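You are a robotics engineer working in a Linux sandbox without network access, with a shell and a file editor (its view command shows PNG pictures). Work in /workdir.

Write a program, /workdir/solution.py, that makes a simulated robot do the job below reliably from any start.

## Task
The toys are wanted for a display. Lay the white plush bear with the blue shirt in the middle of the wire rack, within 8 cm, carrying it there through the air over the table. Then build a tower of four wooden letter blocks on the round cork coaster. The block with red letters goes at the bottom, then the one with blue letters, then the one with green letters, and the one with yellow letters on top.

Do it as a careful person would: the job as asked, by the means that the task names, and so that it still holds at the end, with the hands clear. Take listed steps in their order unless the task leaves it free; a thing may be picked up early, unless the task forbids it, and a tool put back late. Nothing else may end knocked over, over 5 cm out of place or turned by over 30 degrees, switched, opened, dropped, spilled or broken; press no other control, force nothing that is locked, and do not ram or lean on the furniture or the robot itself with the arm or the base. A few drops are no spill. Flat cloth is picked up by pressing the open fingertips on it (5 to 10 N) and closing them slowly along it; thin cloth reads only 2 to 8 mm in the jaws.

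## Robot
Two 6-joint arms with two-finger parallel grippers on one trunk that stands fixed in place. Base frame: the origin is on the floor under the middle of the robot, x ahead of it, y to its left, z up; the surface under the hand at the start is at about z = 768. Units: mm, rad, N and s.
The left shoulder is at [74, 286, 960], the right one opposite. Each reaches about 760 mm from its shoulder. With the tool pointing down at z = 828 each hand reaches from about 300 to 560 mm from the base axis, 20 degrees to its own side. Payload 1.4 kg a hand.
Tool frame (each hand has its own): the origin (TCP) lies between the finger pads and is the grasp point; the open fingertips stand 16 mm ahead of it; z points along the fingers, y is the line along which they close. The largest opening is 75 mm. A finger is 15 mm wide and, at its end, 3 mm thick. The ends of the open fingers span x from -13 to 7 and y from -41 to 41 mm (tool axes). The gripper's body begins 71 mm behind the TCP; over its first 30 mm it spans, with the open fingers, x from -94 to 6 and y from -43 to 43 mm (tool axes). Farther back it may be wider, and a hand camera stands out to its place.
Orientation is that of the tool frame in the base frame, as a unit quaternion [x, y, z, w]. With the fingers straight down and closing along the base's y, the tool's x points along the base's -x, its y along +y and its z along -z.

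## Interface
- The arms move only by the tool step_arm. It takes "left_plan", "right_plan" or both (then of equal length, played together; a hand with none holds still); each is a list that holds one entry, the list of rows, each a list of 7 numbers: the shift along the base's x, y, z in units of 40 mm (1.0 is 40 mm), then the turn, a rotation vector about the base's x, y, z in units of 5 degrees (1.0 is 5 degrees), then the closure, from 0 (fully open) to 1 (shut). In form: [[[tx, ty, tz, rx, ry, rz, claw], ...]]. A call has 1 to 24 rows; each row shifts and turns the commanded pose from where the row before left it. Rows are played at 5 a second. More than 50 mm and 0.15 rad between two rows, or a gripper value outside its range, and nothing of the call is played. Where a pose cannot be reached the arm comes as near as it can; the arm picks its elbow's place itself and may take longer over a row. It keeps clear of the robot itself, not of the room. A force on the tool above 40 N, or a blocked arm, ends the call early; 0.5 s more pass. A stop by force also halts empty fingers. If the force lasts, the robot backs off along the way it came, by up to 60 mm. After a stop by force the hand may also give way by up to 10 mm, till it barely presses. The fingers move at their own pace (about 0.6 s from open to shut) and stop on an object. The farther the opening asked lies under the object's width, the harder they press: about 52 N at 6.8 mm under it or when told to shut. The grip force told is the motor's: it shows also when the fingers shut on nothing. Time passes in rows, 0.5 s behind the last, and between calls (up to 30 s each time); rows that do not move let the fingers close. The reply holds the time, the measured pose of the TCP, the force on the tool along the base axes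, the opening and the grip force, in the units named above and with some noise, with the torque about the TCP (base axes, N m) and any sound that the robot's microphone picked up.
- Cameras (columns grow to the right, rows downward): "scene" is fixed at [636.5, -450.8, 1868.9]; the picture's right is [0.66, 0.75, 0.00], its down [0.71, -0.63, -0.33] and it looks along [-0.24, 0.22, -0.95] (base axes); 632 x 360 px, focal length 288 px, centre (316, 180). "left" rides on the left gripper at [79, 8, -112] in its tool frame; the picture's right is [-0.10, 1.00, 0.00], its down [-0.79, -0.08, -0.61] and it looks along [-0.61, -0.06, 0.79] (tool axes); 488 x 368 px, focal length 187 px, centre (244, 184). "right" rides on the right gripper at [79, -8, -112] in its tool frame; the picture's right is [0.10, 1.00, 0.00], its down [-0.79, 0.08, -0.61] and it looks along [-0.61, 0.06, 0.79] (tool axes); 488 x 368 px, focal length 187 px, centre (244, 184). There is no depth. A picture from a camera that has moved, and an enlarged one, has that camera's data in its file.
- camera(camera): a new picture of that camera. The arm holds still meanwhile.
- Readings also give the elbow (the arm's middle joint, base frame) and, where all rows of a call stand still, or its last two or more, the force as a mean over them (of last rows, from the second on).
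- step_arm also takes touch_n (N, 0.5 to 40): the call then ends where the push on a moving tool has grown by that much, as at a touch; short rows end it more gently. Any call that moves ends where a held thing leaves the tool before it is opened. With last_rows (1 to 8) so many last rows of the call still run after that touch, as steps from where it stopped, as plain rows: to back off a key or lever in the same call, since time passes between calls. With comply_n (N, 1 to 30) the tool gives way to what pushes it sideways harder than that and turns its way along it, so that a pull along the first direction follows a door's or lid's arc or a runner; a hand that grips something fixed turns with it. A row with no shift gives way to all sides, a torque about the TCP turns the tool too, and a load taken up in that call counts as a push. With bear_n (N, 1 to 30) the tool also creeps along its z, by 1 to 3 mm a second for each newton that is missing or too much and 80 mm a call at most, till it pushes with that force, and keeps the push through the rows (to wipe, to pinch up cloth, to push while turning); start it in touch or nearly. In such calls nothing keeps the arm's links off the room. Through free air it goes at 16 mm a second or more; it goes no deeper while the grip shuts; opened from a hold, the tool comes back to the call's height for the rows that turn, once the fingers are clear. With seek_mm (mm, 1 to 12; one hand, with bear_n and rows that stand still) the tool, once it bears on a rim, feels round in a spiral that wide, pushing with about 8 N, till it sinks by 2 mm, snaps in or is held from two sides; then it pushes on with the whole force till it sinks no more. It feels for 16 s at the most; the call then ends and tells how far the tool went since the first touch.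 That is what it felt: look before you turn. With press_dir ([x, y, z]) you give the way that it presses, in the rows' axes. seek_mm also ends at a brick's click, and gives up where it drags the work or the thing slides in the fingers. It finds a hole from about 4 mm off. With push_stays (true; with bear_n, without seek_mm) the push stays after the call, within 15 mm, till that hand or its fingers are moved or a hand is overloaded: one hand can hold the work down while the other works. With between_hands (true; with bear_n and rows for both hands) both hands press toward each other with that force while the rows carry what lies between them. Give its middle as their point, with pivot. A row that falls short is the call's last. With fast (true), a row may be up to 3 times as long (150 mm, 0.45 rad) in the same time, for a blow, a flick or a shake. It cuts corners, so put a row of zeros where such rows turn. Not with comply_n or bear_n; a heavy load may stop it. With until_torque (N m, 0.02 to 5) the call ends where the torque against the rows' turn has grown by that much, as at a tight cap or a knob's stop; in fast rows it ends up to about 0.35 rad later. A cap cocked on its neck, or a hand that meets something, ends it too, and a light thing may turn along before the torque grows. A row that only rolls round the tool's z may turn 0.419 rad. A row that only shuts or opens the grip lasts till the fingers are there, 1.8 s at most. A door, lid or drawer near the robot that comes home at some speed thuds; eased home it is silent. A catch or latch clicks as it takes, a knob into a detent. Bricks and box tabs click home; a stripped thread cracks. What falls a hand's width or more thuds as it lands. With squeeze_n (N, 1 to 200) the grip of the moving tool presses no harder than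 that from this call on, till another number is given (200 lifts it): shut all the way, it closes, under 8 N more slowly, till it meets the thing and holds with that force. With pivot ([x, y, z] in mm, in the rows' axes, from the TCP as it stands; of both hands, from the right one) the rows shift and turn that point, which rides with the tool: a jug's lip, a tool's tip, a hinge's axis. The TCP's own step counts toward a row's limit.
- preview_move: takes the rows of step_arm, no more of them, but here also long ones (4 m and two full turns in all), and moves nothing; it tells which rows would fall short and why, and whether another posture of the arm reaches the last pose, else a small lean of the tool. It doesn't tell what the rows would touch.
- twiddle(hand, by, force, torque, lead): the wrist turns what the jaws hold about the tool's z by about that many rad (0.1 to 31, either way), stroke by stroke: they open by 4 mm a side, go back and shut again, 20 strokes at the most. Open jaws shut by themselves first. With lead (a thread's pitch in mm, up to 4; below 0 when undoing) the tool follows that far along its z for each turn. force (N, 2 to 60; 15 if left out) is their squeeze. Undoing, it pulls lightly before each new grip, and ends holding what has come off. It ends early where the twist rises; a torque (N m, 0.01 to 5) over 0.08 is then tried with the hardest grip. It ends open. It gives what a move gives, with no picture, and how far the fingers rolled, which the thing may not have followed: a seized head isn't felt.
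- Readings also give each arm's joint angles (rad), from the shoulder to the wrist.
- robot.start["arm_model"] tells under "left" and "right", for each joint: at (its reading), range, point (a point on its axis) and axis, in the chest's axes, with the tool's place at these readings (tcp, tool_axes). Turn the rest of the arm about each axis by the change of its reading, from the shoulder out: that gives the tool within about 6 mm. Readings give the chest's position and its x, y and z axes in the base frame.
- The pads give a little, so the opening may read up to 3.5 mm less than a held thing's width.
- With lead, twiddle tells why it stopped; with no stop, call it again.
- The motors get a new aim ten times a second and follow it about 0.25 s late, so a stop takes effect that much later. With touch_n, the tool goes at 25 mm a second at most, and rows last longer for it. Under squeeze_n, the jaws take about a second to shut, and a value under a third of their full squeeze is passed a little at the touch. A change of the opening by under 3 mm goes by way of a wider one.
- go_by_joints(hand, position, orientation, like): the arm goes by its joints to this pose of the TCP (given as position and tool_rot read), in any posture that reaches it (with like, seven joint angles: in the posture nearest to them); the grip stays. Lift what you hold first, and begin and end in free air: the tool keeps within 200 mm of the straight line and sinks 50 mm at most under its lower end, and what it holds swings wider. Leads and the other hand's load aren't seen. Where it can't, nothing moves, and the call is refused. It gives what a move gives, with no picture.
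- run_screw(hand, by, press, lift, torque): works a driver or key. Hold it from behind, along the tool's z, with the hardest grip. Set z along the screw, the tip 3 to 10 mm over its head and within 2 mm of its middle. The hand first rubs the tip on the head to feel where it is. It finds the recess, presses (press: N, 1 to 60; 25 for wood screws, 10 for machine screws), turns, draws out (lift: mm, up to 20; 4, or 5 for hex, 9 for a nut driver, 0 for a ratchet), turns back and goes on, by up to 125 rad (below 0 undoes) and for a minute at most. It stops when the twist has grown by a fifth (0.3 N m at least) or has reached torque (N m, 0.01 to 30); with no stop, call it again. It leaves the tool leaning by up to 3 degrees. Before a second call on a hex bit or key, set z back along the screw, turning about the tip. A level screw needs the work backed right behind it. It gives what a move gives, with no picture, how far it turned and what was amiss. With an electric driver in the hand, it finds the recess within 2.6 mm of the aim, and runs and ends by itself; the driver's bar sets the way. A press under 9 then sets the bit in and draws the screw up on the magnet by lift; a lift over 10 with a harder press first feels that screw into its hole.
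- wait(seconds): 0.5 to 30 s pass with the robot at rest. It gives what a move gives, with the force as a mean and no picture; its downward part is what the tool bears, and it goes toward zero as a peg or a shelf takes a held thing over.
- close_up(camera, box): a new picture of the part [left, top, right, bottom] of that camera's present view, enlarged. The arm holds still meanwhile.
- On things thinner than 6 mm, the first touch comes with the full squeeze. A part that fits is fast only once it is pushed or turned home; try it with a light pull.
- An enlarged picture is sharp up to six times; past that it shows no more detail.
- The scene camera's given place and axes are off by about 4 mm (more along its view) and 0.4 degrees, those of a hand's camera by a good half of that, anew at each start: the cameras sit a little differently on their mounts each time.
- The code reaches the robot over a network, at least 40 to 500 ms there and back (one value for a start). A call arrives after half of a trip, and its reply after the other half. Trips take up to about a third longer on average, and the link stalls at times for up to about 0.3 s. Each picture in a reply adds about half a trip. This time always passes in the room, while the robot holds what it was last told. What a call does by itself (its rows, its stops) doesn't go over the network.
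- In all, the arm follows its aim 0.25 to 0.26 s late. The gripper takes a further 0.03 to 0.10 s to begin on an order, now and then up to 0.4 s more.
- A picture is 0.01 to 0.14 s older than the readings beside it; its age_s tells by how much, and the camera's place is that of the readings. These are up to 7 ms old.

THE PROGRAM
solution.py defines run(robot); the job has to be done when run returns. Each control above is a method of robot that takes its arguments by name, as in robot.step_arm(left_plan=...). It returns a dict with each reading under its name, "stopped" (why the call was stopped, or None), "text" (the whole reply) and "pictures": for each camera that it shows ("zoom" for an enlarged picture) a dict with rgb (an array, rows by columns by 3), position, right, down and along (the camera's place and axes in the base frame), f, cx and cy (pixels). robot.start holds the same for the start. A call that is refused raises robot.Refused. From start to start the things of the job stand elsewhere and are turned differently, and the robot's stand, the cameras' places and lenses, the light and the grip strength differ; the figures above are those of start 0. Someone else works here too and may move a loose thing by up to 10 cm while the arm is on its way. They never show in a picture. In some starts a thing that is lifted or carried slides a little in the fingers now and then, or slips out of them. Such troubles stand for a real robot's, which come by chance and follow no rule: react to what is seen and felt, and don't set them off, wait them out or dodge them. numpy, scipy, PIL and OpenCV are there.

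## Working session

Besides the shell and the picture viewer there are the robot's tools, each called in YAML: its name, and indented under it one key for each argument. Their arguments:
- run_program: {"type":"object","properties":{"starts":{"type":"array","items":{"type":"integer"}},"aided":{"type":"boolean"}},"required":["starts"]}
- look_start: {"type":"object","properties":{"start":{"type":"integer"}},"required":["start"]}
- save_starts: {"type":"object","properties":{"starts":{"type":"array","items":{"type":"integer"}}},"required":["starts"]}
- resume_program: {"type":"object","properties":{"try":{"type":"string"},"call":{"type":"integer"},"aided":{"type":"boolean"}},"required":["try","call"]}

Start 0 reads:
t: 0.0
left_position: [270.8, 41.5, 958.9]
left_tool_rot: [0.002, 1.0, -0.001, 0.005]
left_force: [-0.3, -0.5, -0.4]
left_ft_torque: [0.01, -0.01, -0.01]
left_grip_width: 74.8
left_gripper_force: 0.0
left_joint angles: [0.796, 0.344, 0.0, 1.503, 1.288, 1.576, 0.791]
left_elbow: [134.5, 222.5, 1211.1]
right_position: [304.4, -250.3, 1007.3]
right_tool_rot: [0.001, 1.0, 0.004, 0.001]
right_force: [-0.7, 0.6, -0.1]
right_ft_torque: [0.02, -0.02, 0.0]
right_grip_width: 74.9
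right_gripper_force: 0.0
right_joint angles: [0.168, 0.08, 0.0, 1.634, 1.426, 1.566, 0.169]
right_elbow: [100.7, -293.0, 1223.8]
chest position: [0.0, 0.0, 959.9]
chest axes: [[1.0, -0.0002, 0.0], [0.0002, 1.0, 0.0], [0.0, 0.0, 1.0]]
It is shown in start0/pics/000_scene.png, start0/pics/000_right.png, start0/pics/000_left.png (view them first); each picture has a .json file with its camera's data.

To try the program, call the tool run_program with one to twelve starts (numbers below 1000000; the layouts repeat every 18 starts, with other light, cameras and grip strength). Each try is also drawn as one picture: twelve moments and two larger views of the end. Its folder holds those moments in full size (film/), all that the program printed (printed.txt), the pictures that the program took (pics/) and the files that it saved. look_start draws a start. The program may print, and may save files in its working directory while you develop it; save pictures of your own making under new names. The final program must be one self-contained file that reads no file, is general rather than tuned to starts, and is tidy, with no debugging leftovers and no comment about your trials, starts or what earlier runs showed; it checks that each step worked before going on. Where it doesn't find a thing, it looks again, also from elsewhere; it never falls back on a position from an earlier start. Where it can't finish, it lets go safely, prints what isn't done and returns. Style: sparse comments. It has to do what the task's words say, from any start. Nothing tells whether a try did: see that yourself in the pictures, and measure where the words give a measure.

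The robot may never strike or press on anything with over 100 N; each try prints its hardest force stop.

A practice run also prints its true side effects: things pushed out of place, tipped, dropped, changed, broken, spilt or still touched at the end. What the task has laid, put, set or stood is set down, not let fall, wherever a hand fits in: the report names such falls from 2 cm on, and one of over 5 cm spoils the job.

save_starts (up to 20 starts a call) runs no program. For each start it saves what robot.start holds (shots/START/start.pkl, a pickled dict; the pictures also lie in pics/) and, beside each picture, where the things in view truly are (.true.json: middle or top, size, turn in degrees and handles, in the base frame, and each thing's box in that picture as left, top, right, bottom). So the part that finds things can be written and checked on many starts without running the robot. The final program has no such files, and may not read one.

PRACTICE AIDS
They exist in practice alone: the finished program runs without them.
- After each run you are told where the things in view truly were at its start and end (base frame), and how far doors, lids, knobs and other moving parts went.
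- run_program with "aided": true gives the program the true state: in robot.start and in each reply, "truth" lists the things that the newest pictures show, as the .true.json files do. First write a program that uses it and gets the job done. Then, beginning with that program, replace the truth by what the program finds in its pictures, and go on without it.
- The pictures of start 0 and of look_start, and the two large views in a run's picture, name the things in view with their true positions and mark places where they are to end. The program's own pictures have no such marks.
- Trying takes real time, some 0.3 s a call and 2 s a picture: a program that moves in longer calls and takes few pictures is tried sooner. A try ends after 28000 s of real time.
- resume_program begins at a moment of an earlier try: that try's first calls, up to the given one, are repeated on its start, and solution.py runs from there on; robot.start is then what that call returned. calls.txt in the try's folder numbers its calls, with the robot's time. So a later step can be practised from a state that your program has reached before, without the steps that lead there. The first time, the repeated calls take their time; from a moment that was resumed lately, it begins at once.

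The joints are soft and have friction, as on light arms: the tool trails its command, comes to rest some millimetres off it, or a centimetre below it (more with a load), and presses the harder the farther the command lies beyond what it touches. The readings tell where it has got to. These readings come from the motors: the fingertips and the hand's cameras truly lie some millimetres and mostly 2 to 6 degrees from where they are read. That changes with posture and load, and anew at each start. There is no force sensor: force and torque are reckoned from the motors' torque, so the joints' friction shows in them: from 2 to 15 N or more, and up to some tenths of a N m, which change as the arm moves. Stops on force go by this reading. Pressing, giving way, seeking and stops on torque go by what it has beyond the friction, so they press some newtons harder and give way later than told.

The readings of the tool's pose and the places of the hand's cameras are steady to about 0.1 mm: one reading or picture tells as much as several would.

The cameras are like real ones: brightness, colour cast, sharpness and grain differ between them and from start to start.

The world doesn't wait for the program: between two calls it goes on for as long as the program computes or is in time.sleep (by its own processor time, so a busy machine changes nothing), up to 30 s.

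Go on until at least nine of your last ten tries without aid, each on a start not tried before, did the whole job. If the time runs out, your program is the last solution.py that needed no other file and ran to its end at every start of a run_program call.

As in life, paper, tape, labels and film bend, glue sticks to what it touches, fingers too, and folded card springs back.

```bash
cd /workdir; ls -laR . | head -50; nproc; free -g; python3 -c "import sys, numpy, scipy, cv2, PIL; print(sys.version, numpy.__version__, scipy.__version__, cv2.__version__, PIL.__version__)"; pip list 2>/dev/null
```

```text
.:
total 16
drwxr-xr-x  4 agent agent 4096 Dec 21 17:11 .
drwxr-xr-x 22 root  root  4096 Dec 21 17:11 ..
drwxr-xr-x  2 agent agent 4096 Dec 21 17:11 pics
drwxr-xr-x  3 agent agent 4096 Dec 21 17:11 start0

./pics:
total 8
drwxr-xr-x 2 agent agent 4096 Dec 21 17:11 .
drwxr-xr-x 4 agent agent 4096 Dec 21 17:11 ..

./start0:
total 12
drwxr-xr-x 3 agent agent 4096 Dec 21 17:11 .
drwxr-xr-x 4 agent agent 4096 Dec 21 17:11 ..
drwxr-xr-x 2 agent agent 4096 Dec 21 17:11 pics

./start0/pics:
total 828
drwxr-xr-x 2 agent agent   4096 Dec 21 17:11 .
drwxr-xr-x 3 agent agent   4096 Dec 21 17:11 ..
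-rw-r--r-- 1 agent agent    197 Jan  1  1970 000_left.json
-rw-r--r-- 1 agent agent 235992 Jan  1  1970 000_left.png
-rw-r--r-- 1 agent agent    196 Jan  1  1970 000_right.json
-rw-r--r-- 1 agent agent 258839 Jan  1  1970 000_right.png
-rw-r--r-- 1 agent agent    194 Jan  1  1970 000_scene.json
-rw-r--r-- 1 agent agent 326230 Jan  1  1970 000_scene.png
2
               total        used        free      shared  buff/cache   available
Mem:               3           0           3           0           0           3
Swap:              0           0           0
3.13.15 (main, Aug  5 2026, 12:25:43) [GCC 15.3.0] 2.3.5 1.16.1 4.12.0 12.3.0
```

View /workdir/start0/pics/000_scene.png

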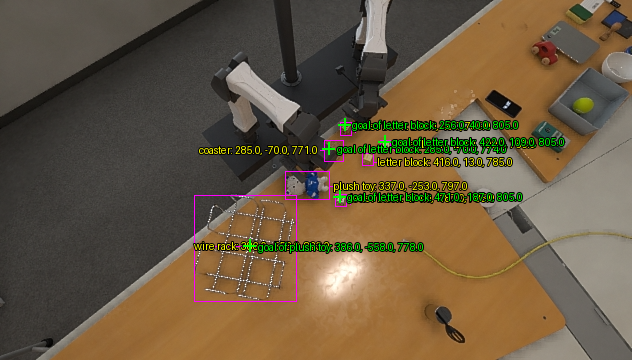

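View /workdir/start0/pics/000_right.png

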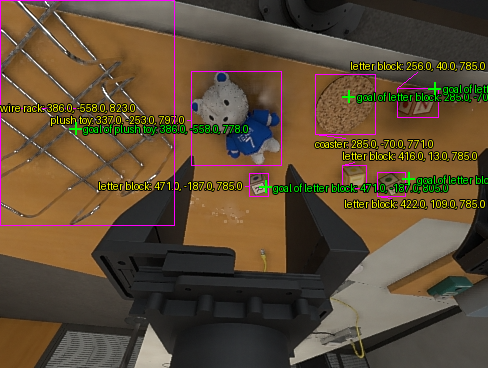

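View /workdir/start0/pics/000_left.png

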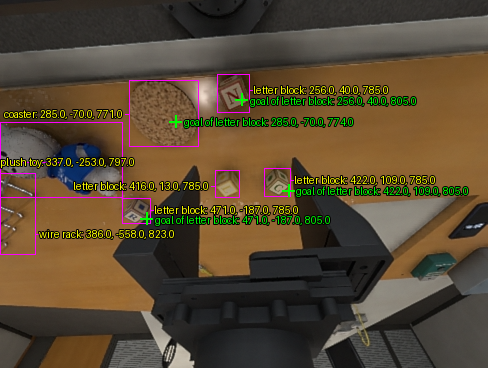

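save_starts:
  starts: [0,1,2,3,4,5,6,7,8,9,10,11,12,13,14,15,16,17]

```text
shots/0: start.pkl, pics/000_scene.true.json, pics/000_right.true.json, pics/000_left.true.json
shots/1: start.pkl, pics/000_scene.true.json, pics/000_right.true.json, pics/000_left.true.json
shots/2: start.pkl, pics/000_scene.true.json, pics/000_right.true.json, pics/000_left.true.json
shots/3: start.pkl, pics/000_scene.true.json, pics/000_right.true.json, pics/000_left.true.json
shots/4: start.pkl, pics/000_scene.true.json, pics/000_right.true.json, pics/000_left.true.json
shots/5: start.pkl, pics/000_scene.true.json, pics/000_right.true.json, pics/000_left.true.json
shots/6: start.pkl, pics/000_scene.true.json, pics/000_right.true.json, pics/000_left.true.json
shots/7: start.pkl, pics/000_scene.true.json, pics/000_right.true.json, pics/000_left.true.json
shots/8: start.pkl, pics/000_scene.true.json, pics/000_right.true.json, pics/000_left.true.json
shots/9: start.pkl, pics/000_scene.true.json, pics/000_right.true.json, pics/000_left.true.json
shots/10: start.pkl, pics/000_scene.true.json, pics/000_right.true.json, pics/000_left.true.json
shots/11: start.pkl, pics/000_scene.true.json, pics/000_right.true.json, pics/000_left.true.json
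shots/12: start.pkl, pics/000_scene.true.json, pics/000_right.true.json, pics/000_left.true.json
shots/13: start.pkl, pics/000_scene.true.json, pics/000_right.true.json, pics/000_left.true.json
shots/14: start.pkl, pics/000_scene.true.json, pics/000_right.true.json, pics/000_left.true.json
shots/15: start.pkl, pics/000_scene.true.json, pics/000_right.true.json, pics/000_left.true.json
shots/16: start.pkl, pics/000_scene.true.json, pics/000_right.true.json, pics/000_left.true.json
shots/17: start.pkl, pics/000_scene.true.json, pics/000_right.true.json, pics/000_left.true.json
```

```bash
cd /workdir; cat start0/pics/*.json; ls -R shots | head -40
```

```text
{"position": [190.0, 49.8, 1071.6], "right": [0.1017, 0.9948, -0.0011], "down": [0.7809, -0.0791, 0.6196], "along": [0.6163, -0.0639, -0.7849], "f": 186.6, "cx": 244.0, "cy": 184.0, "age_s": 0.038}{"position": [225.8, -260.0, 1119.9], "right": [-0.0957, 0.9954, 0.0055], "down": [0.787, 0.0722, 0.6128], "along": [0.6095, 0.0629, -0.7903], "f": 186.6, "cx": 244.0, "cy": 184.0, "age_s": 0.023}{"position": [636.5, -450.8, 1868.9], "right": [0.6624, 0.7492, 0.0], "down": [0.7085, -0.6264, -0.325], "along": [-0.2435, 0.2152, -0.9457], "f": 288.2, "cx": 316.0, "cy": 180.0, "age_s": 0.07}shots:
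0
1
10
11
12
13
14
15
16
17
2
3
4
5
6
7
8
9

shots/0:
pics
start.pkl

shots/0/pics:
000_left.json
000_left.png
000_left.true.json
000_right.json
000_right.png
000_right.true.json
000_scene.json
000_scene.png
000_scene.true.json

shots/1:
pics
start.pkl

shots/1/pics:
```

```bash
cd /workdir; cat shots/0/pics/000_scene.true.json; echo; python3 -c "
import pickle, numpy as np
d=pickle.load(open('shots/0/start.pkl','rb'))
for k,v in d.items():
    if k=='pictures':
        for c,p in v.items():
            print(c,{a:(b.shape if a=='rgb' else b) for a,b in p.items()})
    else: print(k,repr(v))
"
```

```text
{"time_s": 0.0, "things": [{"name": "plush toy", "centre": [337.0, -253.0, 797.0], "corners": [[409.0, -201.0, 804.0], [370.0, -168.0, 796.0], [266.0, -285.0, 802.0], [324.0, -331.0, 802.0]], "top_z": 837.0, "box": [285, 171, 329, 199]}, {"name": "wire rack", "top": [386.0, -558.0, 778.0], "size": [280.0, 240.0], "yaw": -50.0}, {"name": "letter block", "centre": [256.0, 40.0, 785.0], "size": [34.0, 34.0, 34.0], "yaw": 109.0, "tilt": 0, "foot_top_z": [768.0, 802.0], "box": [340, 122, 351, 135]}, {"name": "coaster", "top": [285.0, -70.0, 774.0], "size": [80.0, 80.0], "yaw": -36.0}, {"name": "letter block", "centre": [471.0, -187.0, 785.0], "size": [34.0, 34.0, 34.0], "yaw": 33.0, "tilt": 0, "foot_top_z": [768.0, 802.0], "box": [335, 194, 346, 206]}, {"name": "letter block", "centre": [422.0, 109.0, 785.0], "size": [34.0, 34.0, 34.0], "yaw": 51.0, "tilt": 0, "foot_top_z": [768.0, 802.0], "box": [380, 140, 390, 151]}, {"name": "letter block", "centre": [416.0, 13.0, 785.0], "size": [34.0, 34.0, 34.0], "yaw": 25.0, "tilt": 0, "foot_top_z": [768.0, 802.0], "box": [362, 153, 373, 165]}, {"name": "coaster", "centre": [285.0, -70.0, 771.0], "size": [100.0, 100.0, 6.0], "yaw":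 -36.0, "tilt": 0, "foot_top_z": [768.0, 774.0], "box": [324, 140, 343, 161]}, {"name": "wire rack", "centre": [386.0, -558.0, 823.0], "size": [327.0, 292.0, 112.0], "yaw": -51.0, "tilt": 0, "foot_top_z": [767.0, 879.0], "box": [194, 195, 296, 301]}]}
stopped None
text 't: 0.0\nleft_position: [270.8, 41.5, 958.9]\nleft_tool_rot: [0.002, 1.0, -0.001, 0.005]\nleft_force: [-0.3, -0.5, -0.4]\nleft_ft_torque: [0.01, -0.01, -0.01]\nleft_grip_width: 74.8\nleft_gripper_force: 0.0\nleft_joint angles: [0.796, 0.344, 0.0, 1.503, 1.288, 1.576, 0.791]\nleft_elbow: [134.5, 222.5, 1211.1]\nright_position: [304.4, -250.3, 1007.3]\nright_tool_rot: [0.001, 1.0, 0.004, 0.001]\nright_force: [-0.7, 0.6, -0.1]\nright_ft_torque: [0.02, -0.02, 0.0]\nright_grip_width: 74.9\nright_gripper_force: 0.0\nright_joint angles: [0.168, 0.08, 0.0, 1.634, 1.426, 1.566, 0.169]\nright_elbow: [100.7, -293.0, 1223.8]\nchest position: [0.0, 0.0, 959.9]\nchest axes: [[1.0, -0.0002, 0.0], [0.0002, 1.0, 0.0], [0.0, 0.0, 1.0]]'
t 0.0
left_position [270.8, 41.5, 958.9]
left_tool_rot [0.002, 1.0, -0.001, 0.005]
left_force [-0.3, -0.5, -0.4]
left_ft_torque [0.01, -0.01, -0.01]
left_grip_width 74.8
left_gripper_force 0.0
left_joint angles [0.796, 0.344, 0.0, 1.503, 1.288, 1.576, 0.791]
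left_elbow [134.5, 222.5, 1211.1]
right_position [304.4, -250.3, 1007.3]
right_tool_rot [0.001, 1.0, 0.004, 0.001]
right_force [-0.7, 0.6, -0.1]
right_ft_torque [0.02, -0.02, 0.0]
right_grip_width 74.9
right_gripper_force 0.0
right_joint angles [0.168, 0.08, 0.0, 1.634, 1.426, 1.566, 0.169]
right_elbow [100.7, -293.0, 1223.8]
chest position [0.0, 0.0, 959.9]
chest axes [[1.0, -0.0002, 0.0], [0.0002, 1.0, 0.0], [0.0, 0.0, 1.0]]
scene {'position': array([ 636.5, -450.8, 1868.9]), 'right': array([0.6624, 0.7492, 0.    ]), 'down': array([ 0.7085, -0.6264, -0.325 ]), 'along': array([-0.2435,  0.2152, -0.9457]), 'f': 288.2, 'cx': 316.0, 'cy': 180.0, 'age_s': 0.07, 'rgb': (360, 632, 3)}
right {'position': array([ 225.8, -260. , 1119.9]), 'right': array([-0.0957,  0.9954,  0.0055]), 'down': array([0.787 , 0.0722, 0.6128]), 'along': array([ 0.6095,  0.0629, -0.7903]), 'f': 186.6, 'cx': 244.0, 'cy': 184.0, 'age_s': 0.023, 'rgb': (368, 488, 3)}
left {'position': array([ 190. ,   49.8, 1071.6]), 'right': array([ 0.1017,  0.9948, -0.0011]), 'down': array([ 0.7809, -0.0791,  0.6196]), 'along': array([ 0.6163, -0.0639, -0.7849]), 'f': 186.6, 'cx': 244.0, 'cy': 184.0, 'age_s': 0.038, 'rgb': (368, 488, 3)}
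arm_model {'left': {'at': [0.79535, 0.34331, 0.0, 1.50186, 1.28788, 1.57656, 0.79133], 'range': [[-2.58309, 3.01942], [-1.53589, 2.05949], [0.0, 0.0], [0.03491, 3.05433], [-1.53589, 1.53589], [0.03491, 3.10669], [-2.05949, 2.05949]], 'point': [[60.0, 300.0, -40.9], [74.0, 285.7, 0.0], [74.0, 285.7, 0.0], [136.2, 222.2, 248.6], [312.7, 42.2, 239.9], [340.8, 13.6, 166.3], [313.5, 41.7, 130.6]], 'axis': [[0.0, 0.0, -1.0], [0.7142, 0.7, 0.0], [0.0, 0.0, 0.0], [0.7142, 0.7, 0.0], [0.7142, 0.7, 0.0], [0.7, -0.7141, 0.0084], [-0.01, 0.0019, 0.9999]], 'slides': [False, False, False, False, False, False, False], 'tcp': [270.8, 41.6, -0.8], 'tool_axes': [[-0.9999, 0.004, -0.01], [0.004, 1.0, -0.0019], [0.01, -0.0019, -0.9999]]}, 'right': {'at': [0.16703, 0.08029, 0.0, 1.63363, 1.42576, 1.56486, 0.1686], 'range': [[-2.58309, 3.01942], [-1.53589, 2.05949], [0.0, 0.0], [0.03491, 3.05433], [-1.53589, 1.53589], [0.03491, 3.10669], [-2.05949, 2.05949]], 'point': [[60.0, -300.0, -40.9], [79.7, -296.7, 0.0], [79.7, -296.7, 0.0], [100.6, -293.1, 263.2], [348.1, -251.4, 287.6], [387.2, -244.9, 213.7], [348.3, -251.2, 178.3]], 'axis': [[0.0, 0.0, 1.0], [-0.1662, 0.9861, 0.0], [0.0, 0.0, 0.0], [-0.1662, 0.9861, 0.0], [-0.1662, 0.9861, 0.0], [-0.9861, -0.1662, -0.002], [0.001, 0.0061, -1.0]], 'slides': [False, False, False, False, False, False, False], 'tcp': [304.5, -250.3, 47.3], 'tool_axes': [[-1.0, 0.0017, -0.001], [0.0017, 1.0, 0.0061], [0.001, 0.0061, -1.0]]}}
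```

```bash
cd /workdir; mkdir -p tmp; python3 -c "
import pickle, numpy as np, cv2
for g in range(3):
    ims=[]
    for s in range(g*6,g*6+6):
        d=pickle.load(open(f'shots/{s}/start.pkl','rb'))
        im=d['pictures']['scene']['rgb'].copy()
        cv2.putText(im,str(s),(5,25),0,0.9,(255,255,0),2)
        ims.append(im)
    M=np.vstack([np.hstack(ims[i*2:i*2+2]) for i in range(3)])
    cv2.imwrite(f'tmp/scene{g}.png',M[:,:,::-1])
"
```

```text
(no output)
```

View /workdir/tmp/scene0.png

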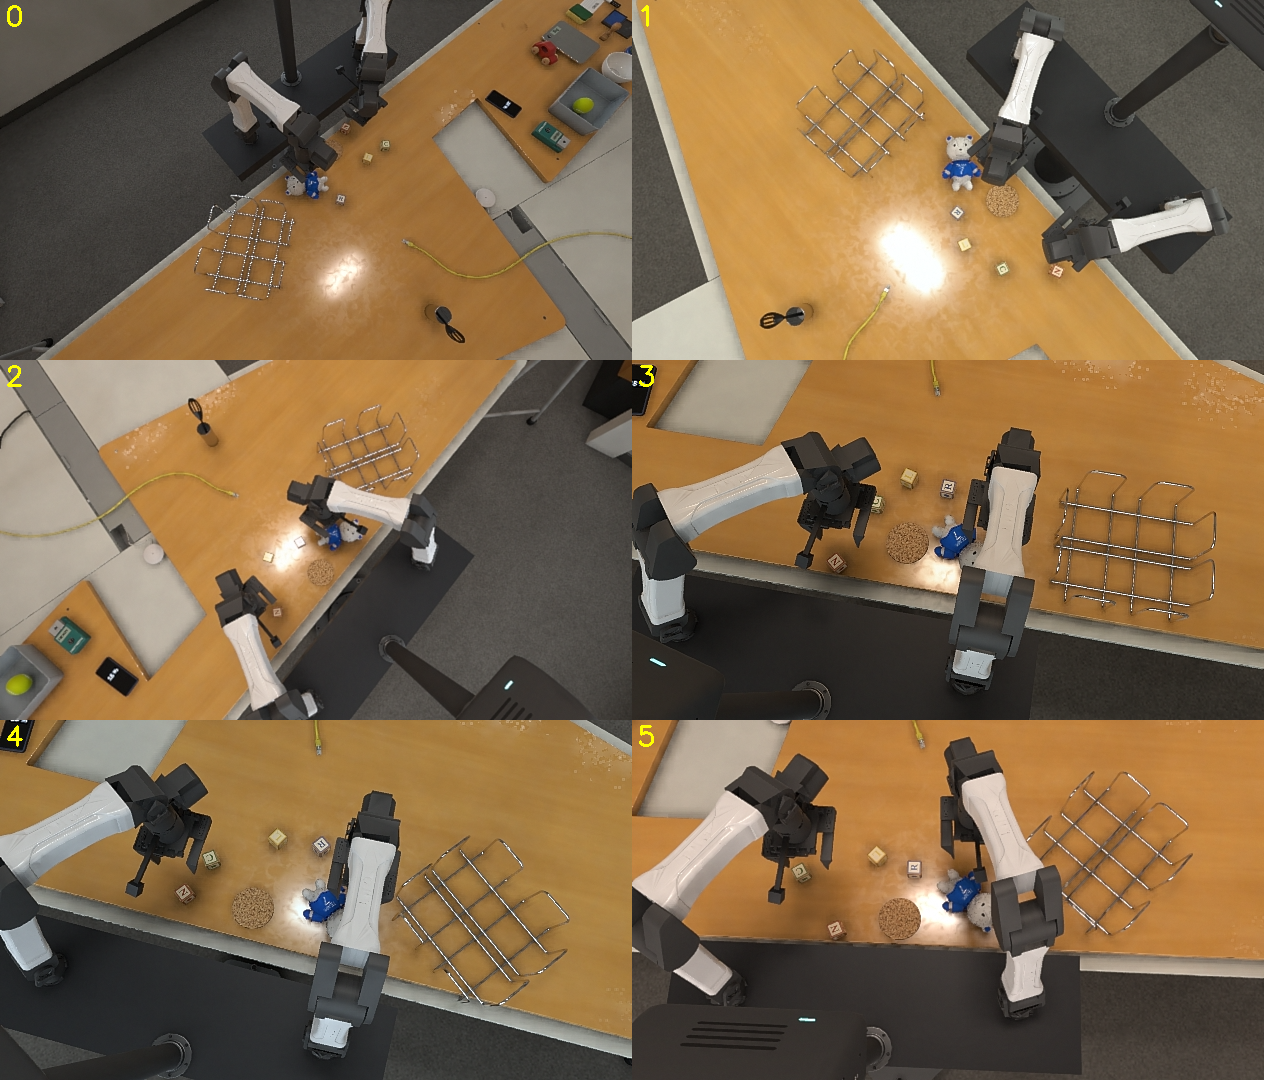

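View /workdir/tmp/scene1.png

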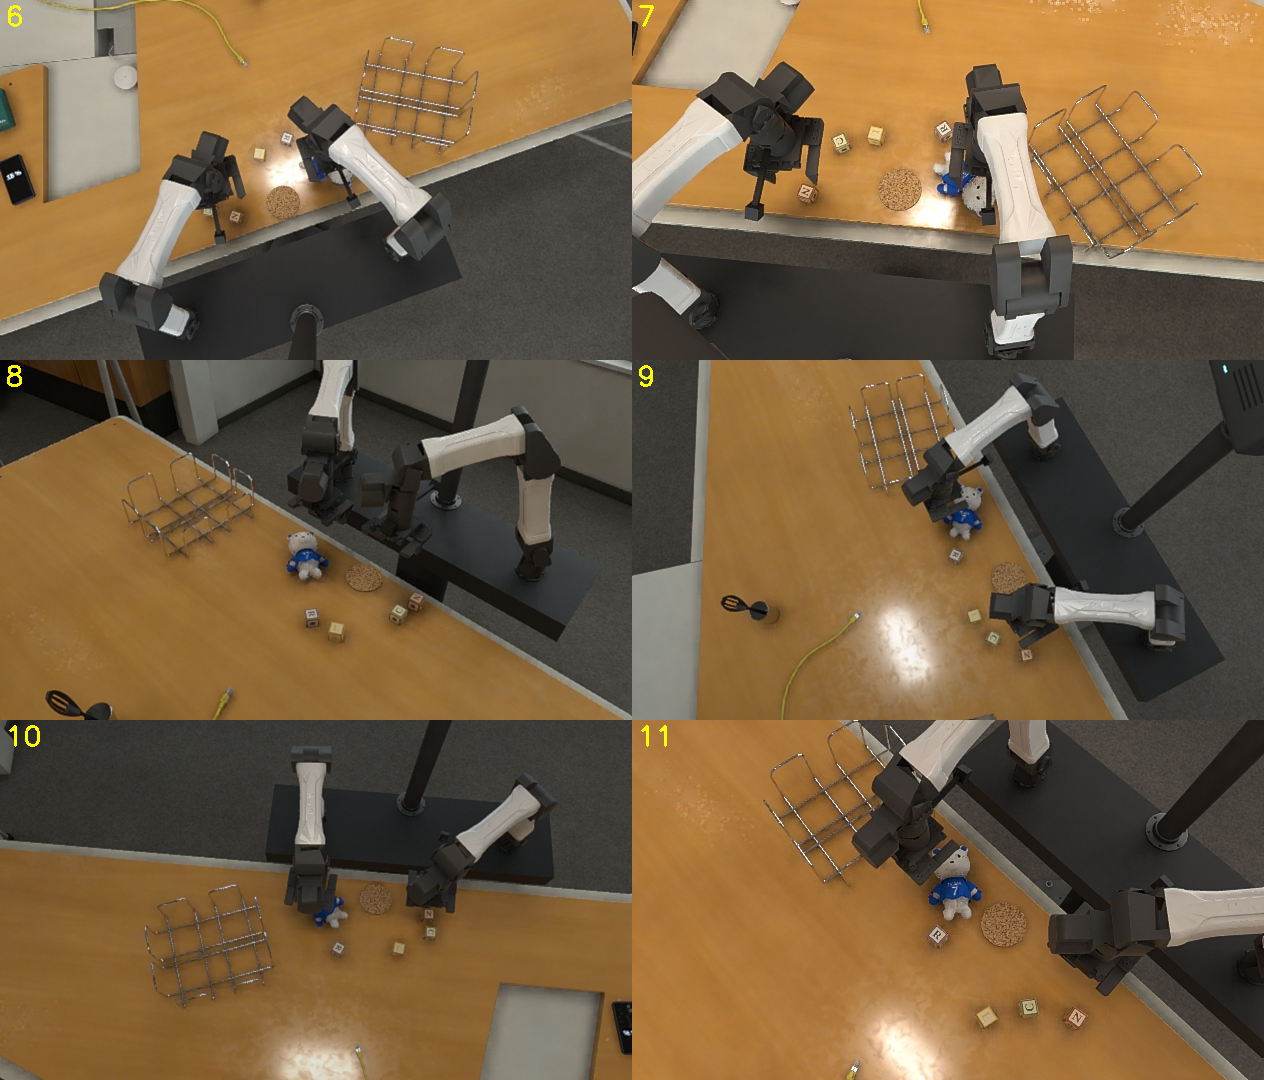

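View /workdir/tmp/scene2.png

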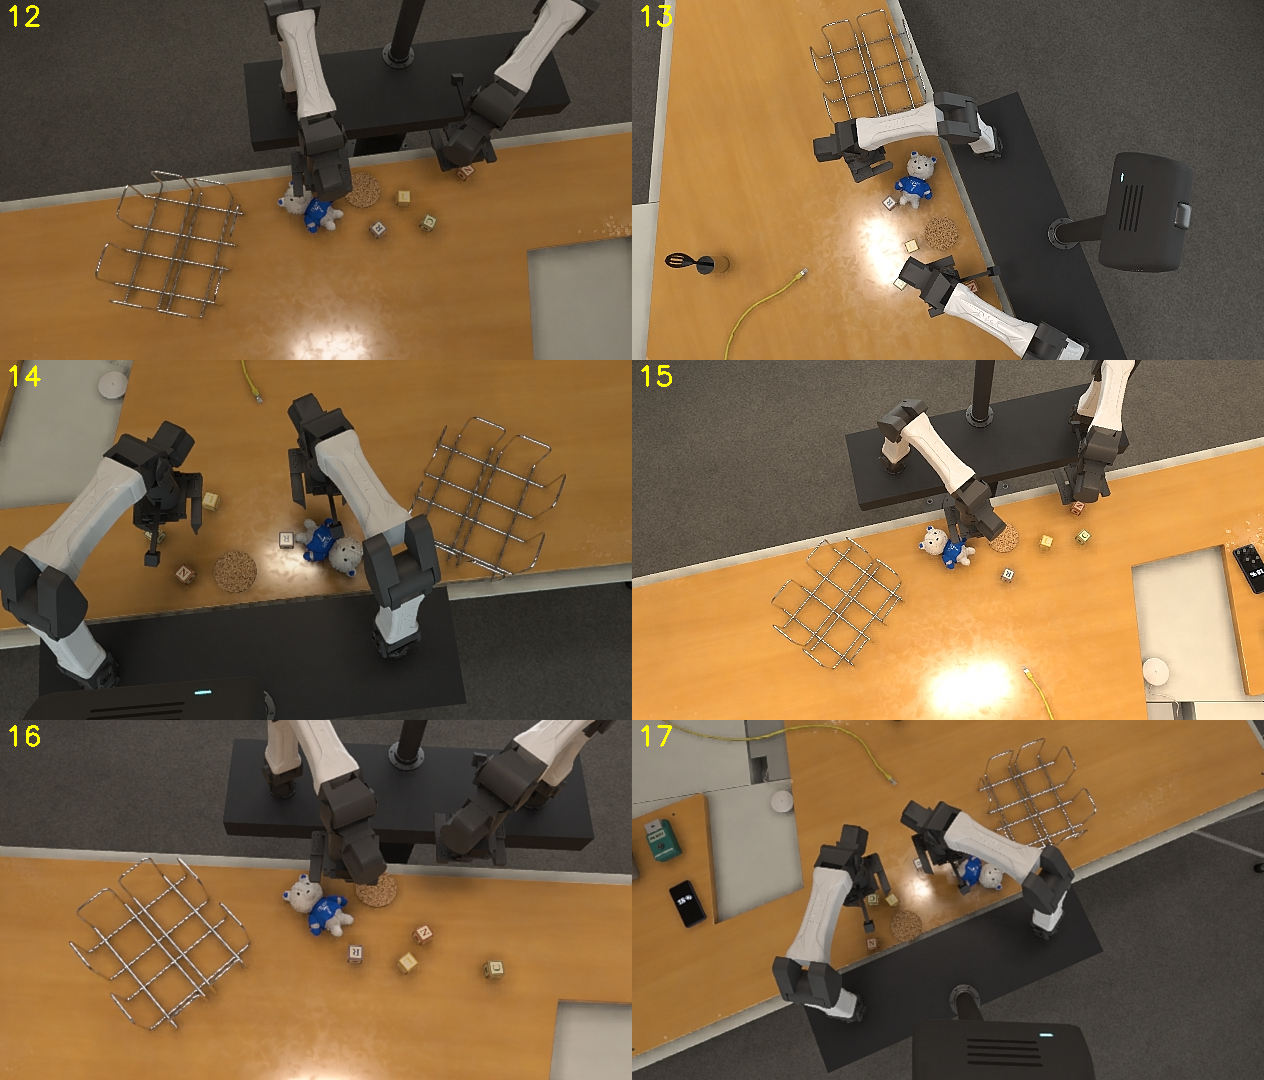

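```bash
cd /workdir; python3 -c "
import json,pickle
for s in range(18):
    d=pickle.load(open(f'shots/{s}/start.pkl','rb'))
    T={}
    for c in ['scene','left','right']:
        for t in json.load(open(f'shots/{s}/pics/000_{c}.true.json'))['things']:
            if 'centre' in t: T[(t['name'],tuple(t['centre']))]=t
    print('==',s,'L',d['left_position'],'R',d['right_position'],'cam',d['pictures']['scene']['position'],d['pictures']['scene']['f'], d['chest position'])
    for k in sorted(T):
        t=T[k]; print('   ',t['name'],t['centre'],t.get('size',''),t.get('yaw',''),t.get('corners',''),t.get('top_z',t.get('foot_top_z')))
"
```

```text
== 0 L [270.8, 41.5, 958.9] R [304.4, -250.3, 1007.3] cam [ 636.5 -450.8 1868.9] 288.2 [0.0, 0.0, 959.9]
    coaster [285.0, -70.0, 771.0] [100.0, 100.0, 6.0] -36.0  [768.0, 774.0]
    letter block [256.0, 40.0, 785.0] [34.0, 34.0, 34.0] 109.0  [768.0, 802.0]
    letter block [416.0, 13.0, 785.0] [34.0, 34.0, 34.0] 25.0  [768.0, 802.0]
    letter block [422.0, 109.0, 785.0] [34.0, 34.0, 34.0] 51.0  [768.0, 802.0]
    letter block [471.0, -187.0, 785.0] [34.0, 34.0, 34.0] 33.0  [768.0, 802.0]
    plush toy [337.0, -253.0, 797.0]   [[409.0, -201.0, 804.0], [370.0, -168.0, 796.0], [266.0, -285.0, 802.0], [324.0, -331.0, 802.0]] 837.0
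    wire rack [386.0, -558.0, 823.0] [327.0, 292.0, 112.0] -51.0  [767.0, 879.0]
== 1 L [300.2, 144.4, 1003.5] R [303.3, -133.7, 958.8] cam [ 593.8  -33.8 2253.4] 494.5 [0.1, 0.1, 960.1]
    coaster [369.0, -32.0, 771.0] [100.0, 100.0, 6.0] -31.0  [768.0, 774.0]
    letter block [391.0, 226.0, 785.0] [34.0, 34.0, 34.0] -156.0  [768.0, 802.0]
    letter block [497.0, -93.0, 785.0] [34.0, 34.0, 34.0] 8.0  [768.0, 802.0]
    letter block [506.0, 116.0, 785.0] [34.0, 34.0, 34.0] 76.0  [768.0, 802.0]
    letter block [543.0, -9.0, 785.0] [34.0, 34.0, 34.0] 163.0  [768.0, 802.0]
    plush toy [387.0, -203.0, 797.0]   [[459.0, -151.0, 804.0], [420.0, -118.0, 796.0], [316.0, -235.0, 802.0], [374.0, -281.0, 802.0]] 837.0
== 2 L [356.1, 171.7, 958.8] R [353.2, -175.2, 957.1] cam [ 278.2    9.9 1915.6] 302.8 [0.1, 0.1, 960.1]
    coaster [300.0, -45.0, 771.0] [100.0, 100.0, 6.0] -169.0  [768.0, 774.0]
    letter block [328.0, 166.0, 785.0] [34.0, 34.0, 34.0] -42.0  [768.0, 802.0]
    letter block [431.0, -80.0, 785.0] [34.0, 34.0, 34.0] 160.0  [768.0, 802.0]
    letter block [457.0, 224.0, 785.0] [34.0, 34.0, 34.0] 42.0  [768.0, 802.0]
    letter block [485.0, 38.0, 785.0] [34.0, 34.0, 34.0] -67.0  [768.0, 802.0]
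    plush toy [337.0, -203.0, 797.0]   [[409.0, -151.0, 804.0], [370.0, -118.0, 796.0], [266.0, -235.0, 802.0], [324.0, -281.0, 802.0]] 837.0
    wire rack [453.0, -496.0, 823.0] [327.0, 292.0, 112.0] -118.0  [767.0, 879.0]
== 3 L [271.4, -14.1, 960.6] R [313.0, -304.3, 958.2] cam [  40.7 -265.7 1885.6] 494.5 [-0.1, 0.1, 960.1]
    coaster [336.0, -115.0, 771.0] [100.0, 100.0, 6.0] 2.0  [768.0, 774.0]
    letter block [257.0, 33.0, 785.0] [34.0, 34.0, 34.0] 51.0  [768.0, 802.0]
    letter block [414.0, -25.0, 785.0] [34.0, 34.0, 34.0] -2.0  [768.0, 802.0]
    letter block [481.0, -187.0, 785.0] [34.0, 34.0, 34.0] -4.0  [768.0, 802.0]
    letter block [492.0, -90.0, 785.0] [34.0, 34.0, 34.0] -15.0  [768.0, 802.0]
    plush toy [337.0, -253.0, 797.0]   [[409.0, -201.0, 804.0], [370.0, -168.0, 796.0], [266.0, -285.0, 802.0], [324.0, -331.0, 802.0]] 837.0
    wire rack [399.0, -613.0, 823.0] [327.0, 292.0, 112.0] 90.0  [767.0, 879.0]
== 4 L [324.6, 81.3, 958.7] R [347.3, -292.5, 958.9] cam [ 109.6 -261.6 1916.1] 494.5 [0.1, 0.0, 960.0]
    coaster [309.0, -63.0, 771.0] [100.0, 100.0, 6.0] -143.0  [768.0, 774.0]
    letter block [299.0, 99.0, 785.0] [34.0, 34.0, 34.0] -127.0  [768.0, 802.0]
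    letter block [395.0, 64.0, 785.0] [34.0, 34.0, 34.0] 127.0  [768.0, 802.0]
    letter block [486.0, -77.0, 785.0] [34.0, 34.0, 34.0] 61.0  [768.0, 802.0]
    letter block [493.0, -183.0, 785.0] [34.0, 34.0, 34.0] 144.0  [768.0, 802.0]
    plush toy [337.0, -253.0, 797.0]   [[409.0, -201.0, 804.0], [370.0, -168.0, 796.0], [266.0, -285.0, 802.0], [324.0, -331.0, 802.0]] 837.0
    wire rack [399.0, -571.0, 823.0] [327.0, 292.0, 112.0] 51.0  [767.0, 879.0]
== 5 L [305.1, 133.4, 990.4] R [348.2, -186.6, 958.3] cam [  37.3 -155.1 1933. ] 494.5 [-0.0, -0.1, 960.1]
    coaster [243.0, -34.0, 771.0] [100.0, 100.0, 6.0] -146.0  [768.0, 774.0]
    letter block [208.0, 109.0, 785.0] [34.0, 34.0, 34.0] 27.0  [768.0, 802.0]
    letter block [341.0, 204.0, 785.0] [34.0, 34.0, 34.0] 123.0  [768.0, 802.0]
    letter block [361.0, -63.0, 785.0] [34.0, 34.0, 34.0] 1.0  [768.0, 802.0]
    letter block [389.0, 27.0, 785.0] [34.0, 34.0, 34.0] 140.0  [768.0, 802.0]
    network plug A [711.0, -57.0, 774.0] [14.0, 11.0, 52.0] 110.0  [768.0, 779.0]
    plush toy [287.0, -203.0, 797.0]   [[359.0, -151.0, 804.0], [320.0, -118.0, 796.0], [216.0, -235.0, 802.0], [274.0, -281.0, 802.0]] 837.0
    wire rack [407.0, -500.0, 823.0] [327.0, 292.0, 112.0] -42.0  [767.0, 879.0]
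== 6 L [316.8, 97.2, 958.7] R [279.0, -183.1, 1011.5] cam [ 152.1  -98.5 1919.1] 382.4 [-0.0, 0.1, 959.9]
    coaster [287.0, -37.0, 771.0] [100.0, 100.0, 6.0] 65.0  [768.0, 774.0]
    letter block [290.0, 107.0, 785.0] [34.0, 34.0, 34.0] -36.0  [768.0, 802.0]
    letter block [333.0, 175.0, 785.0] [34.0, 34.0, 34.0] 151.0  [768.0, 802.0]
    letter block [445.0, -18.0, 785.0] [34.0, 34.0, 34.0] 62.0  [768.0, 802.0]
    letter block [463.0, -111.0, 785.0] [34.0, 34.0, 34.0] 142.0  [768.0, 802.0]
    plush toy [337.0, -203.0, 797.0]   [[409.0, -151.0, 804.0], [370.0, -118.0, 796.0], [266.0, -235.0, 802.0], [324.0, -281.0, 802.0]] 837.0
    wire rack [451.0, -509.0, 823.0] [327.0, 292.0, 112.0] 59.0  [767.0, 879.0]
== 7 L [305.6, 127.0, 1004.2] R [324.9, -223.3, 993.0] cam [  61.8 -183.8 1880.2] 494.5 [0.2, 0.1, 959.9]
    coaster [367.0, -47.0, 771.0] [100.0, 100.0, 6.0] -71.0  [768.0, 774.0]
    letter block [334.0, 159.0, 785.0] [34.0, 34.0, 34.0] 166.0  [768.0, 802.0]
    letter block [462.0, 102.0, 785.0] [34.0, 34.0, 34.0] 120.0  [768.0, 802.0]
    letter block [489.0, 23.0, 785.0] [34.0, 34.0, 34.0] 173.0  [768.0, 802.0]
    letter block [515.0, -134.0, 785.0] [34.0, 34.0, 34.0] 40.0  [768.0, 802.0]
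    plush toy [387.0, -203.0, 797.0]   [[459.0, -151.0, 804.0], [420.0, -118.0, 796.0], [316.0, -235.0, 802.0], [374.0, -281.0, 802.0]] 837.0
    wire rack [441.0, -510.0, 823.0] [327.0, 292.0, 112.0] -143.0  [767.0, 879.0]
== 8 L [266.5, 53.8, 959.2] R [302.2, -141.6, 958.6] cam [1036.1  444.3 1780.1] 494.5 [-0.2, 0.1, 960.1]
    coaster [280.0, -41.0, 771.0] [100.0, 100.0, 6.0] 114.0  [768.0, 774.0]
    letter block [270.0, 115.0, 785.0] [34.0, 34.0, 34.0] 7.0  [768.0, 802.0]
    letter block [334.0, 104.0, 785.0] [34.0, 34.0, 34.0] -177.0  [768.0, 802.0]
    letter block [475.0, 21.0, 785.0] [34.0, 34.0, 34.0] 117.0  [768.0, 802.0]
    letter block [482.0, -52.0, 785.0] [34.0, 34.0, 34.0] 50.0  [768.0, 802.0]
    plush toy [337.0, -203.0, 797.0]   [[409.0, -151.0, 804.0], [370.0, -118.0, 796.0], [266.0, -235.0, 802.0], [324.0, -281.0, 802.0]] 837.0
== 9 L [317.5, 101.8, 959.4] R [373.7, -256.2, 958.4] cam [ 587.3  159.2 2188.6] 494.5 [0.0, 0.1, 960.0]
    coaster [314.0, -16.0, 771.0] [100.0, 100.0, 6.0] 103.0  [768.0, 774.0]
    letter block [373.0, 196.0, 785.0] [34.0, 34.0, 34.0] -17.0  [768.0, 802.0]
    letter block [424.0, -142.0, 785.0] [34.0, 34.0, 34.0] 39.0  [768.0, 802.0]
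    letter block [434.0, 116.0, 785.0] [34.0, 34.0, 34.0] 35.0  [768.0, 802.0]
    letter block [454.0, 38.0, 785.0] [34.0, 34.0, 34.0] 81.0  [768.0, 802.0]
    plush toy [337.0, -253.0, 797.0]   [[409.0, -201.0, 804.0], [370.0, -168.0, 796.0], [266.0, -285.0, 802.0], [324.0, -331.0, 802.0]] 837.0
    wire rack [398.0, -540.0, 823.0] [327.0, 292.0, 112.0] 79.0  [767.0, 879.0]
== 10 L [268.8, 43.2, 958.2] R [284.0, -273.3, 958.0] cam [ 780.  -231.9 2210.4] 494.5 [0.0, 0.1, 960.2]
    coaster [249.0, -84.0, 771.0] [100.0, 100.0, 6.0] -37.0  [768.0, 774.0]
    letter block [292.0, 75.0, 785.0] [34.0, 34.0, 34.0] 90.0  [768.0, 802.0]
    letter block [348.0, 82.0, 785.0] [34.0, 34.0, 34.0] -2.0  [768.0, 802.0]
    letter block [406.0, -11.0, 785.0] [34.0, 34.0, 34.0] 81.0  [768.0, 802.0]
    letter block [422.0, -188.0, 785.0] [34.0, 34.0, 34.0] -25.0  [768.0, 802.0]
    plush toy [287.0, -253.0, 797.0]   [[359.0, -201.0, 804.0], [320.0, -168.0, 796.0], [216.0, -285.0, 802.0], [274.0, -331.0, 802.0]] 837.0
    wire rack [456.0, -557.0, 823.0] [327.0, 292.0, 112.0] 111.0  [767.0, 879.0]
== 11 L [269.7, 47.4, 958.7] R [349.3, -293.5, 958.9] cam [ 603.3    8.4 1812.2] 494.5 [-0.0, -0.1, 960.0]
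    coaster [324.0, -110.0, 771.0] [100.0, 100.0, 6.0] 8.0  [768.0, 774.0]
    letter block [366.0, 129.0, 785.0] [34.0, 34.0, 34.0] 99.0  [768.0, 802.0]
    letter block [419.0, 49.0, 785.0] [34.0, 34.0, 34.0] -127.0  [768.0, 802.0]
    letter block [448.0, -188.0, 785.0] [34.0, 34.0, 34.0] 95.0  [768.0, 802.0]
    letter block [494.0, 2.0, 785.0] [34.0, 34.0, 34.0] 78.0  [768.0, 802.0]
    plush toy [337.0, -253.0, 797.0]   [[409.0, -201.0, 804.0], [370.0, -168.0, 796.0], [266.0, -285.0, 802.0], [324.0, -331.0, 802.0]] 837.0
    wire rack [373.0, -536.0, 823.0] [327.0, 292.0, 112.0] 173.0  [767.0, 879.0]
== 12 L [269.1, 46.9, 959.0] R [286.1, -270.5, 958.0] cam [ 658.5 -327.8 1917.3] 443.2 [0.0, 0.1, 960.0]
    coaster [305.0, -155.0, 771.0] [100.0, 100.0, 6.0] 78.0  [768.0, 774.0]
    letter block [296.0, 132.0, 785.0] [34.0, 34.0, 34.0] -58.0  [768.0, 802.0]
    letter block [347.0, -52.0, 785.0] [34.0, 34.0, 34.0] 80.0  [768.0, 802.0]
    letter block [422.0, -134.0, 785.0] [34.0, 34.0, 34.0] -146.0  [768.0, 802.0]
    letter block [422.0, 0.0, 785.0] [34.0, 34.0, 34.0] -37.0  [768.0, 802.0]
    plush toy [337.0, -303.0, 797.0]   [[409.0, -251.0, 804.0], [370.0, -218.0, 796.0], [266.0, -335.0, 802.0], [324.0, -381.0, 802.0]] 837.0
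    wire rack [398.0, -647.0, 823.0] [327.0, 292.0, 112.0] -18.0  [767.0, 879.0]
== 13 L [274.1, 0.7, 959.9] R [341.1, -380.8, 958.7] cam [ 269.6  -67.9 2257.1] 494.5 [0.0, 0.1, 959.9]
    coaster [277.0, -125.0, 771.0] [100.0, 100.0, 6.0] -78.0  [768.0, 774.0]
    letter block [249.0, 54.0, 785.0] [34.0, 34.0, 34.0] 94.0  [768.0, 802.0]
    letter block [371.0, -120.0, 785.0] [34.0, 34.0, 34.0] -178.0  [768.0, 802.0]
    letter block [389.0, -263.0, 785.0] [34.0, 34.0, 34.0] -67.0  [768.0, 802.0]
    letter block [436.0, -32.0, 785.0] [34.0, 34.0, 34.0] 33.0  [768.0, 802.0]
    plush toy [287.0, -303.0, 797.0]   [[359.0, -251.0, 804.0], [320.0, -218.0, 796.0], [216.0, -335.0, 802.0], [274.0, -381.0, 802.0]] 837.0
    wire rack [312.0, -651.0, 823.0] [327.0, 292.0, 112.0] 87.0  [767.0, 879.0]
== 14 L [316.3, 106.9, 959.3] R [345.7, -187.5, 958.3] cam [  37.5 -131.4 1920.1] 494.5 [0.0, 0.0, 960.1]
    coaster [260.0, 29.0, 771.0] [100.0, 100.0, 6.0] -179.0  [768.0, 774.0]
    letter block [263.0, 142.0, 785.0] [34.0, 34.0, 34.0] -135.0  [768.0, 802.0]
    letter block [318.0, -98.0, 785.0] [34.0, 34.0, 34.0] 84.0  [768.0, 802.0]
    letter block [366.0, 209.0, 785.0] [34.0, 34.0, 34.0] -128.0  [768.0, 802.0]
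    letter block [433.0, 72.0, 785.0] [34.0, 34.0, 34.0] 67.0  [768.0, 802.0]
    network plug A [711.0, -57.0, 774.0] [14.0, 11.0, 52.0] 110.0  [768.0, 779.0]
    plush toy [287.0, -203.0, 797.0]   [[359.0, -151.0, 804.0], [320.0, -118.0, 796.0], [216.0, -235.0, 802.0], [274.0, -281.0, 802.0]] 837.0
    wire rack [357.0, -556.0, 823.0] [327.0, 292.0, 112.0] -31.0  [767.0, 879.0]
== 15 L [288.4, 166.8, 1014.8] R [305.3, -132.8, 958.6] cam [ 748.2 -282.4 2264. ] 493.1 [-0.0, 0.0, 959.9]
    coaster [342.0, -19.0, 771.0] [100.0, 100.0, 6.0] -151.0  [768.0, 774.0]
    letter block [306.0, 236.0, 785.0] [34.0, 34.0, 34.0] -46.0  [768.0, 802.0]
    letter block [394.0, 104.0, 785.0] [34.0, 34.0, 34.0] 55.0  [768.0, 802.0]
    letter block [404.0, 222.0, 785.0] [34.0, 34.0, 34.0] 122.0  [768.0, 802.0]
    letter block [467.0, -39.0, 785.0] [34.0, 34.0, 34.0] -128.0  [768.0, 802.0]
    plush toy [337.0, -203.0, 797.0]   [[409.0, -151.0, 804.0], [370.0, -118.0, 796.0], [266.0, -235.0, 802.0], [324.0, -281.0, 802.0]] 837.0
== 16 L [259.6, 80.7, 1011.5] R [296.4, -152.5, 987.1] cam [ 748.  -188.7 1882.3] 494.5 [0.1, -0.1, 960.0]
    coaster [276.0, -63.0, 771.0] [100.0, 100.0, 6.0] 94.0  [768.0, 774.0]
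    letter block [393.0, 44.0, 785.0] [34.0, 34.0, 34.0] 32.0  [768.0, 802.0]
    letter block [447.0, -111.0, 785.0] [34.0, 34.0, 34.0] -90.0  [768.0, 802.0]
    letter block [463.0, 6.0, 785.0] [34.0, 34.0, 34.0] -49.0  [768.0, 802.0]
    letter block [467.0, 200.0, 785.0] [34.0, 34.0, 34.0] -174.0  [768.0, 802.0]
    plush toy [337.0, -203.0, 797.0]   [[409.0, -151.0, 804.0], [370.0, -118.0, 796.0], [266.0, -235.0, 802.0], [324.0, -281.0, 802.0]] 837.0
== 17 L [311.0, 117.6, 959.2] R [317.2, -99.9, 958.8] cam [ 122.8  -13.  1883.2] 342.9 [0.3, 0.1, 959.9]
    coaster [227.0, 82.0, 771.0] [100.0, 100.0, 6.0] -172.0  [768.0, 774.0]
    letter block [216.0, 198.0, 785.0] [34.0, 34.0, 34.0] -104.0  [768.0, 802.0]
    letter block [318.0, 89.0, 785.0] [34.0, 34.0, 34.0] -76.0  [768.0, 802.0]
    letter block [346.0, 145.0, 785.0] [34.0, 34.0, 34.0] 69.0  [768.0, 802.0]
    letter block [394.0, -36.0, 785.0] [34.0, 34.0, 34.0] 1.0  [768.0, 802.0]
    network plug A [711.0, -57.0, 774.0] [14.0, 11.0, 52.0] 110.0  [768.0, 779.0]
    plush toy [287.0, -203.0, 797.0]   [[359.0, -151.0, 804.0], [320.0, -118.0, 796.0], [216.0, -235.0, 802.0], [274.0, -281.0, 802.0]] 837.0
    wire rack [434.0, -454.0, 823.0] [327.0, 292.0, 112.0] 179.0  [767.0, 879.0]
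```

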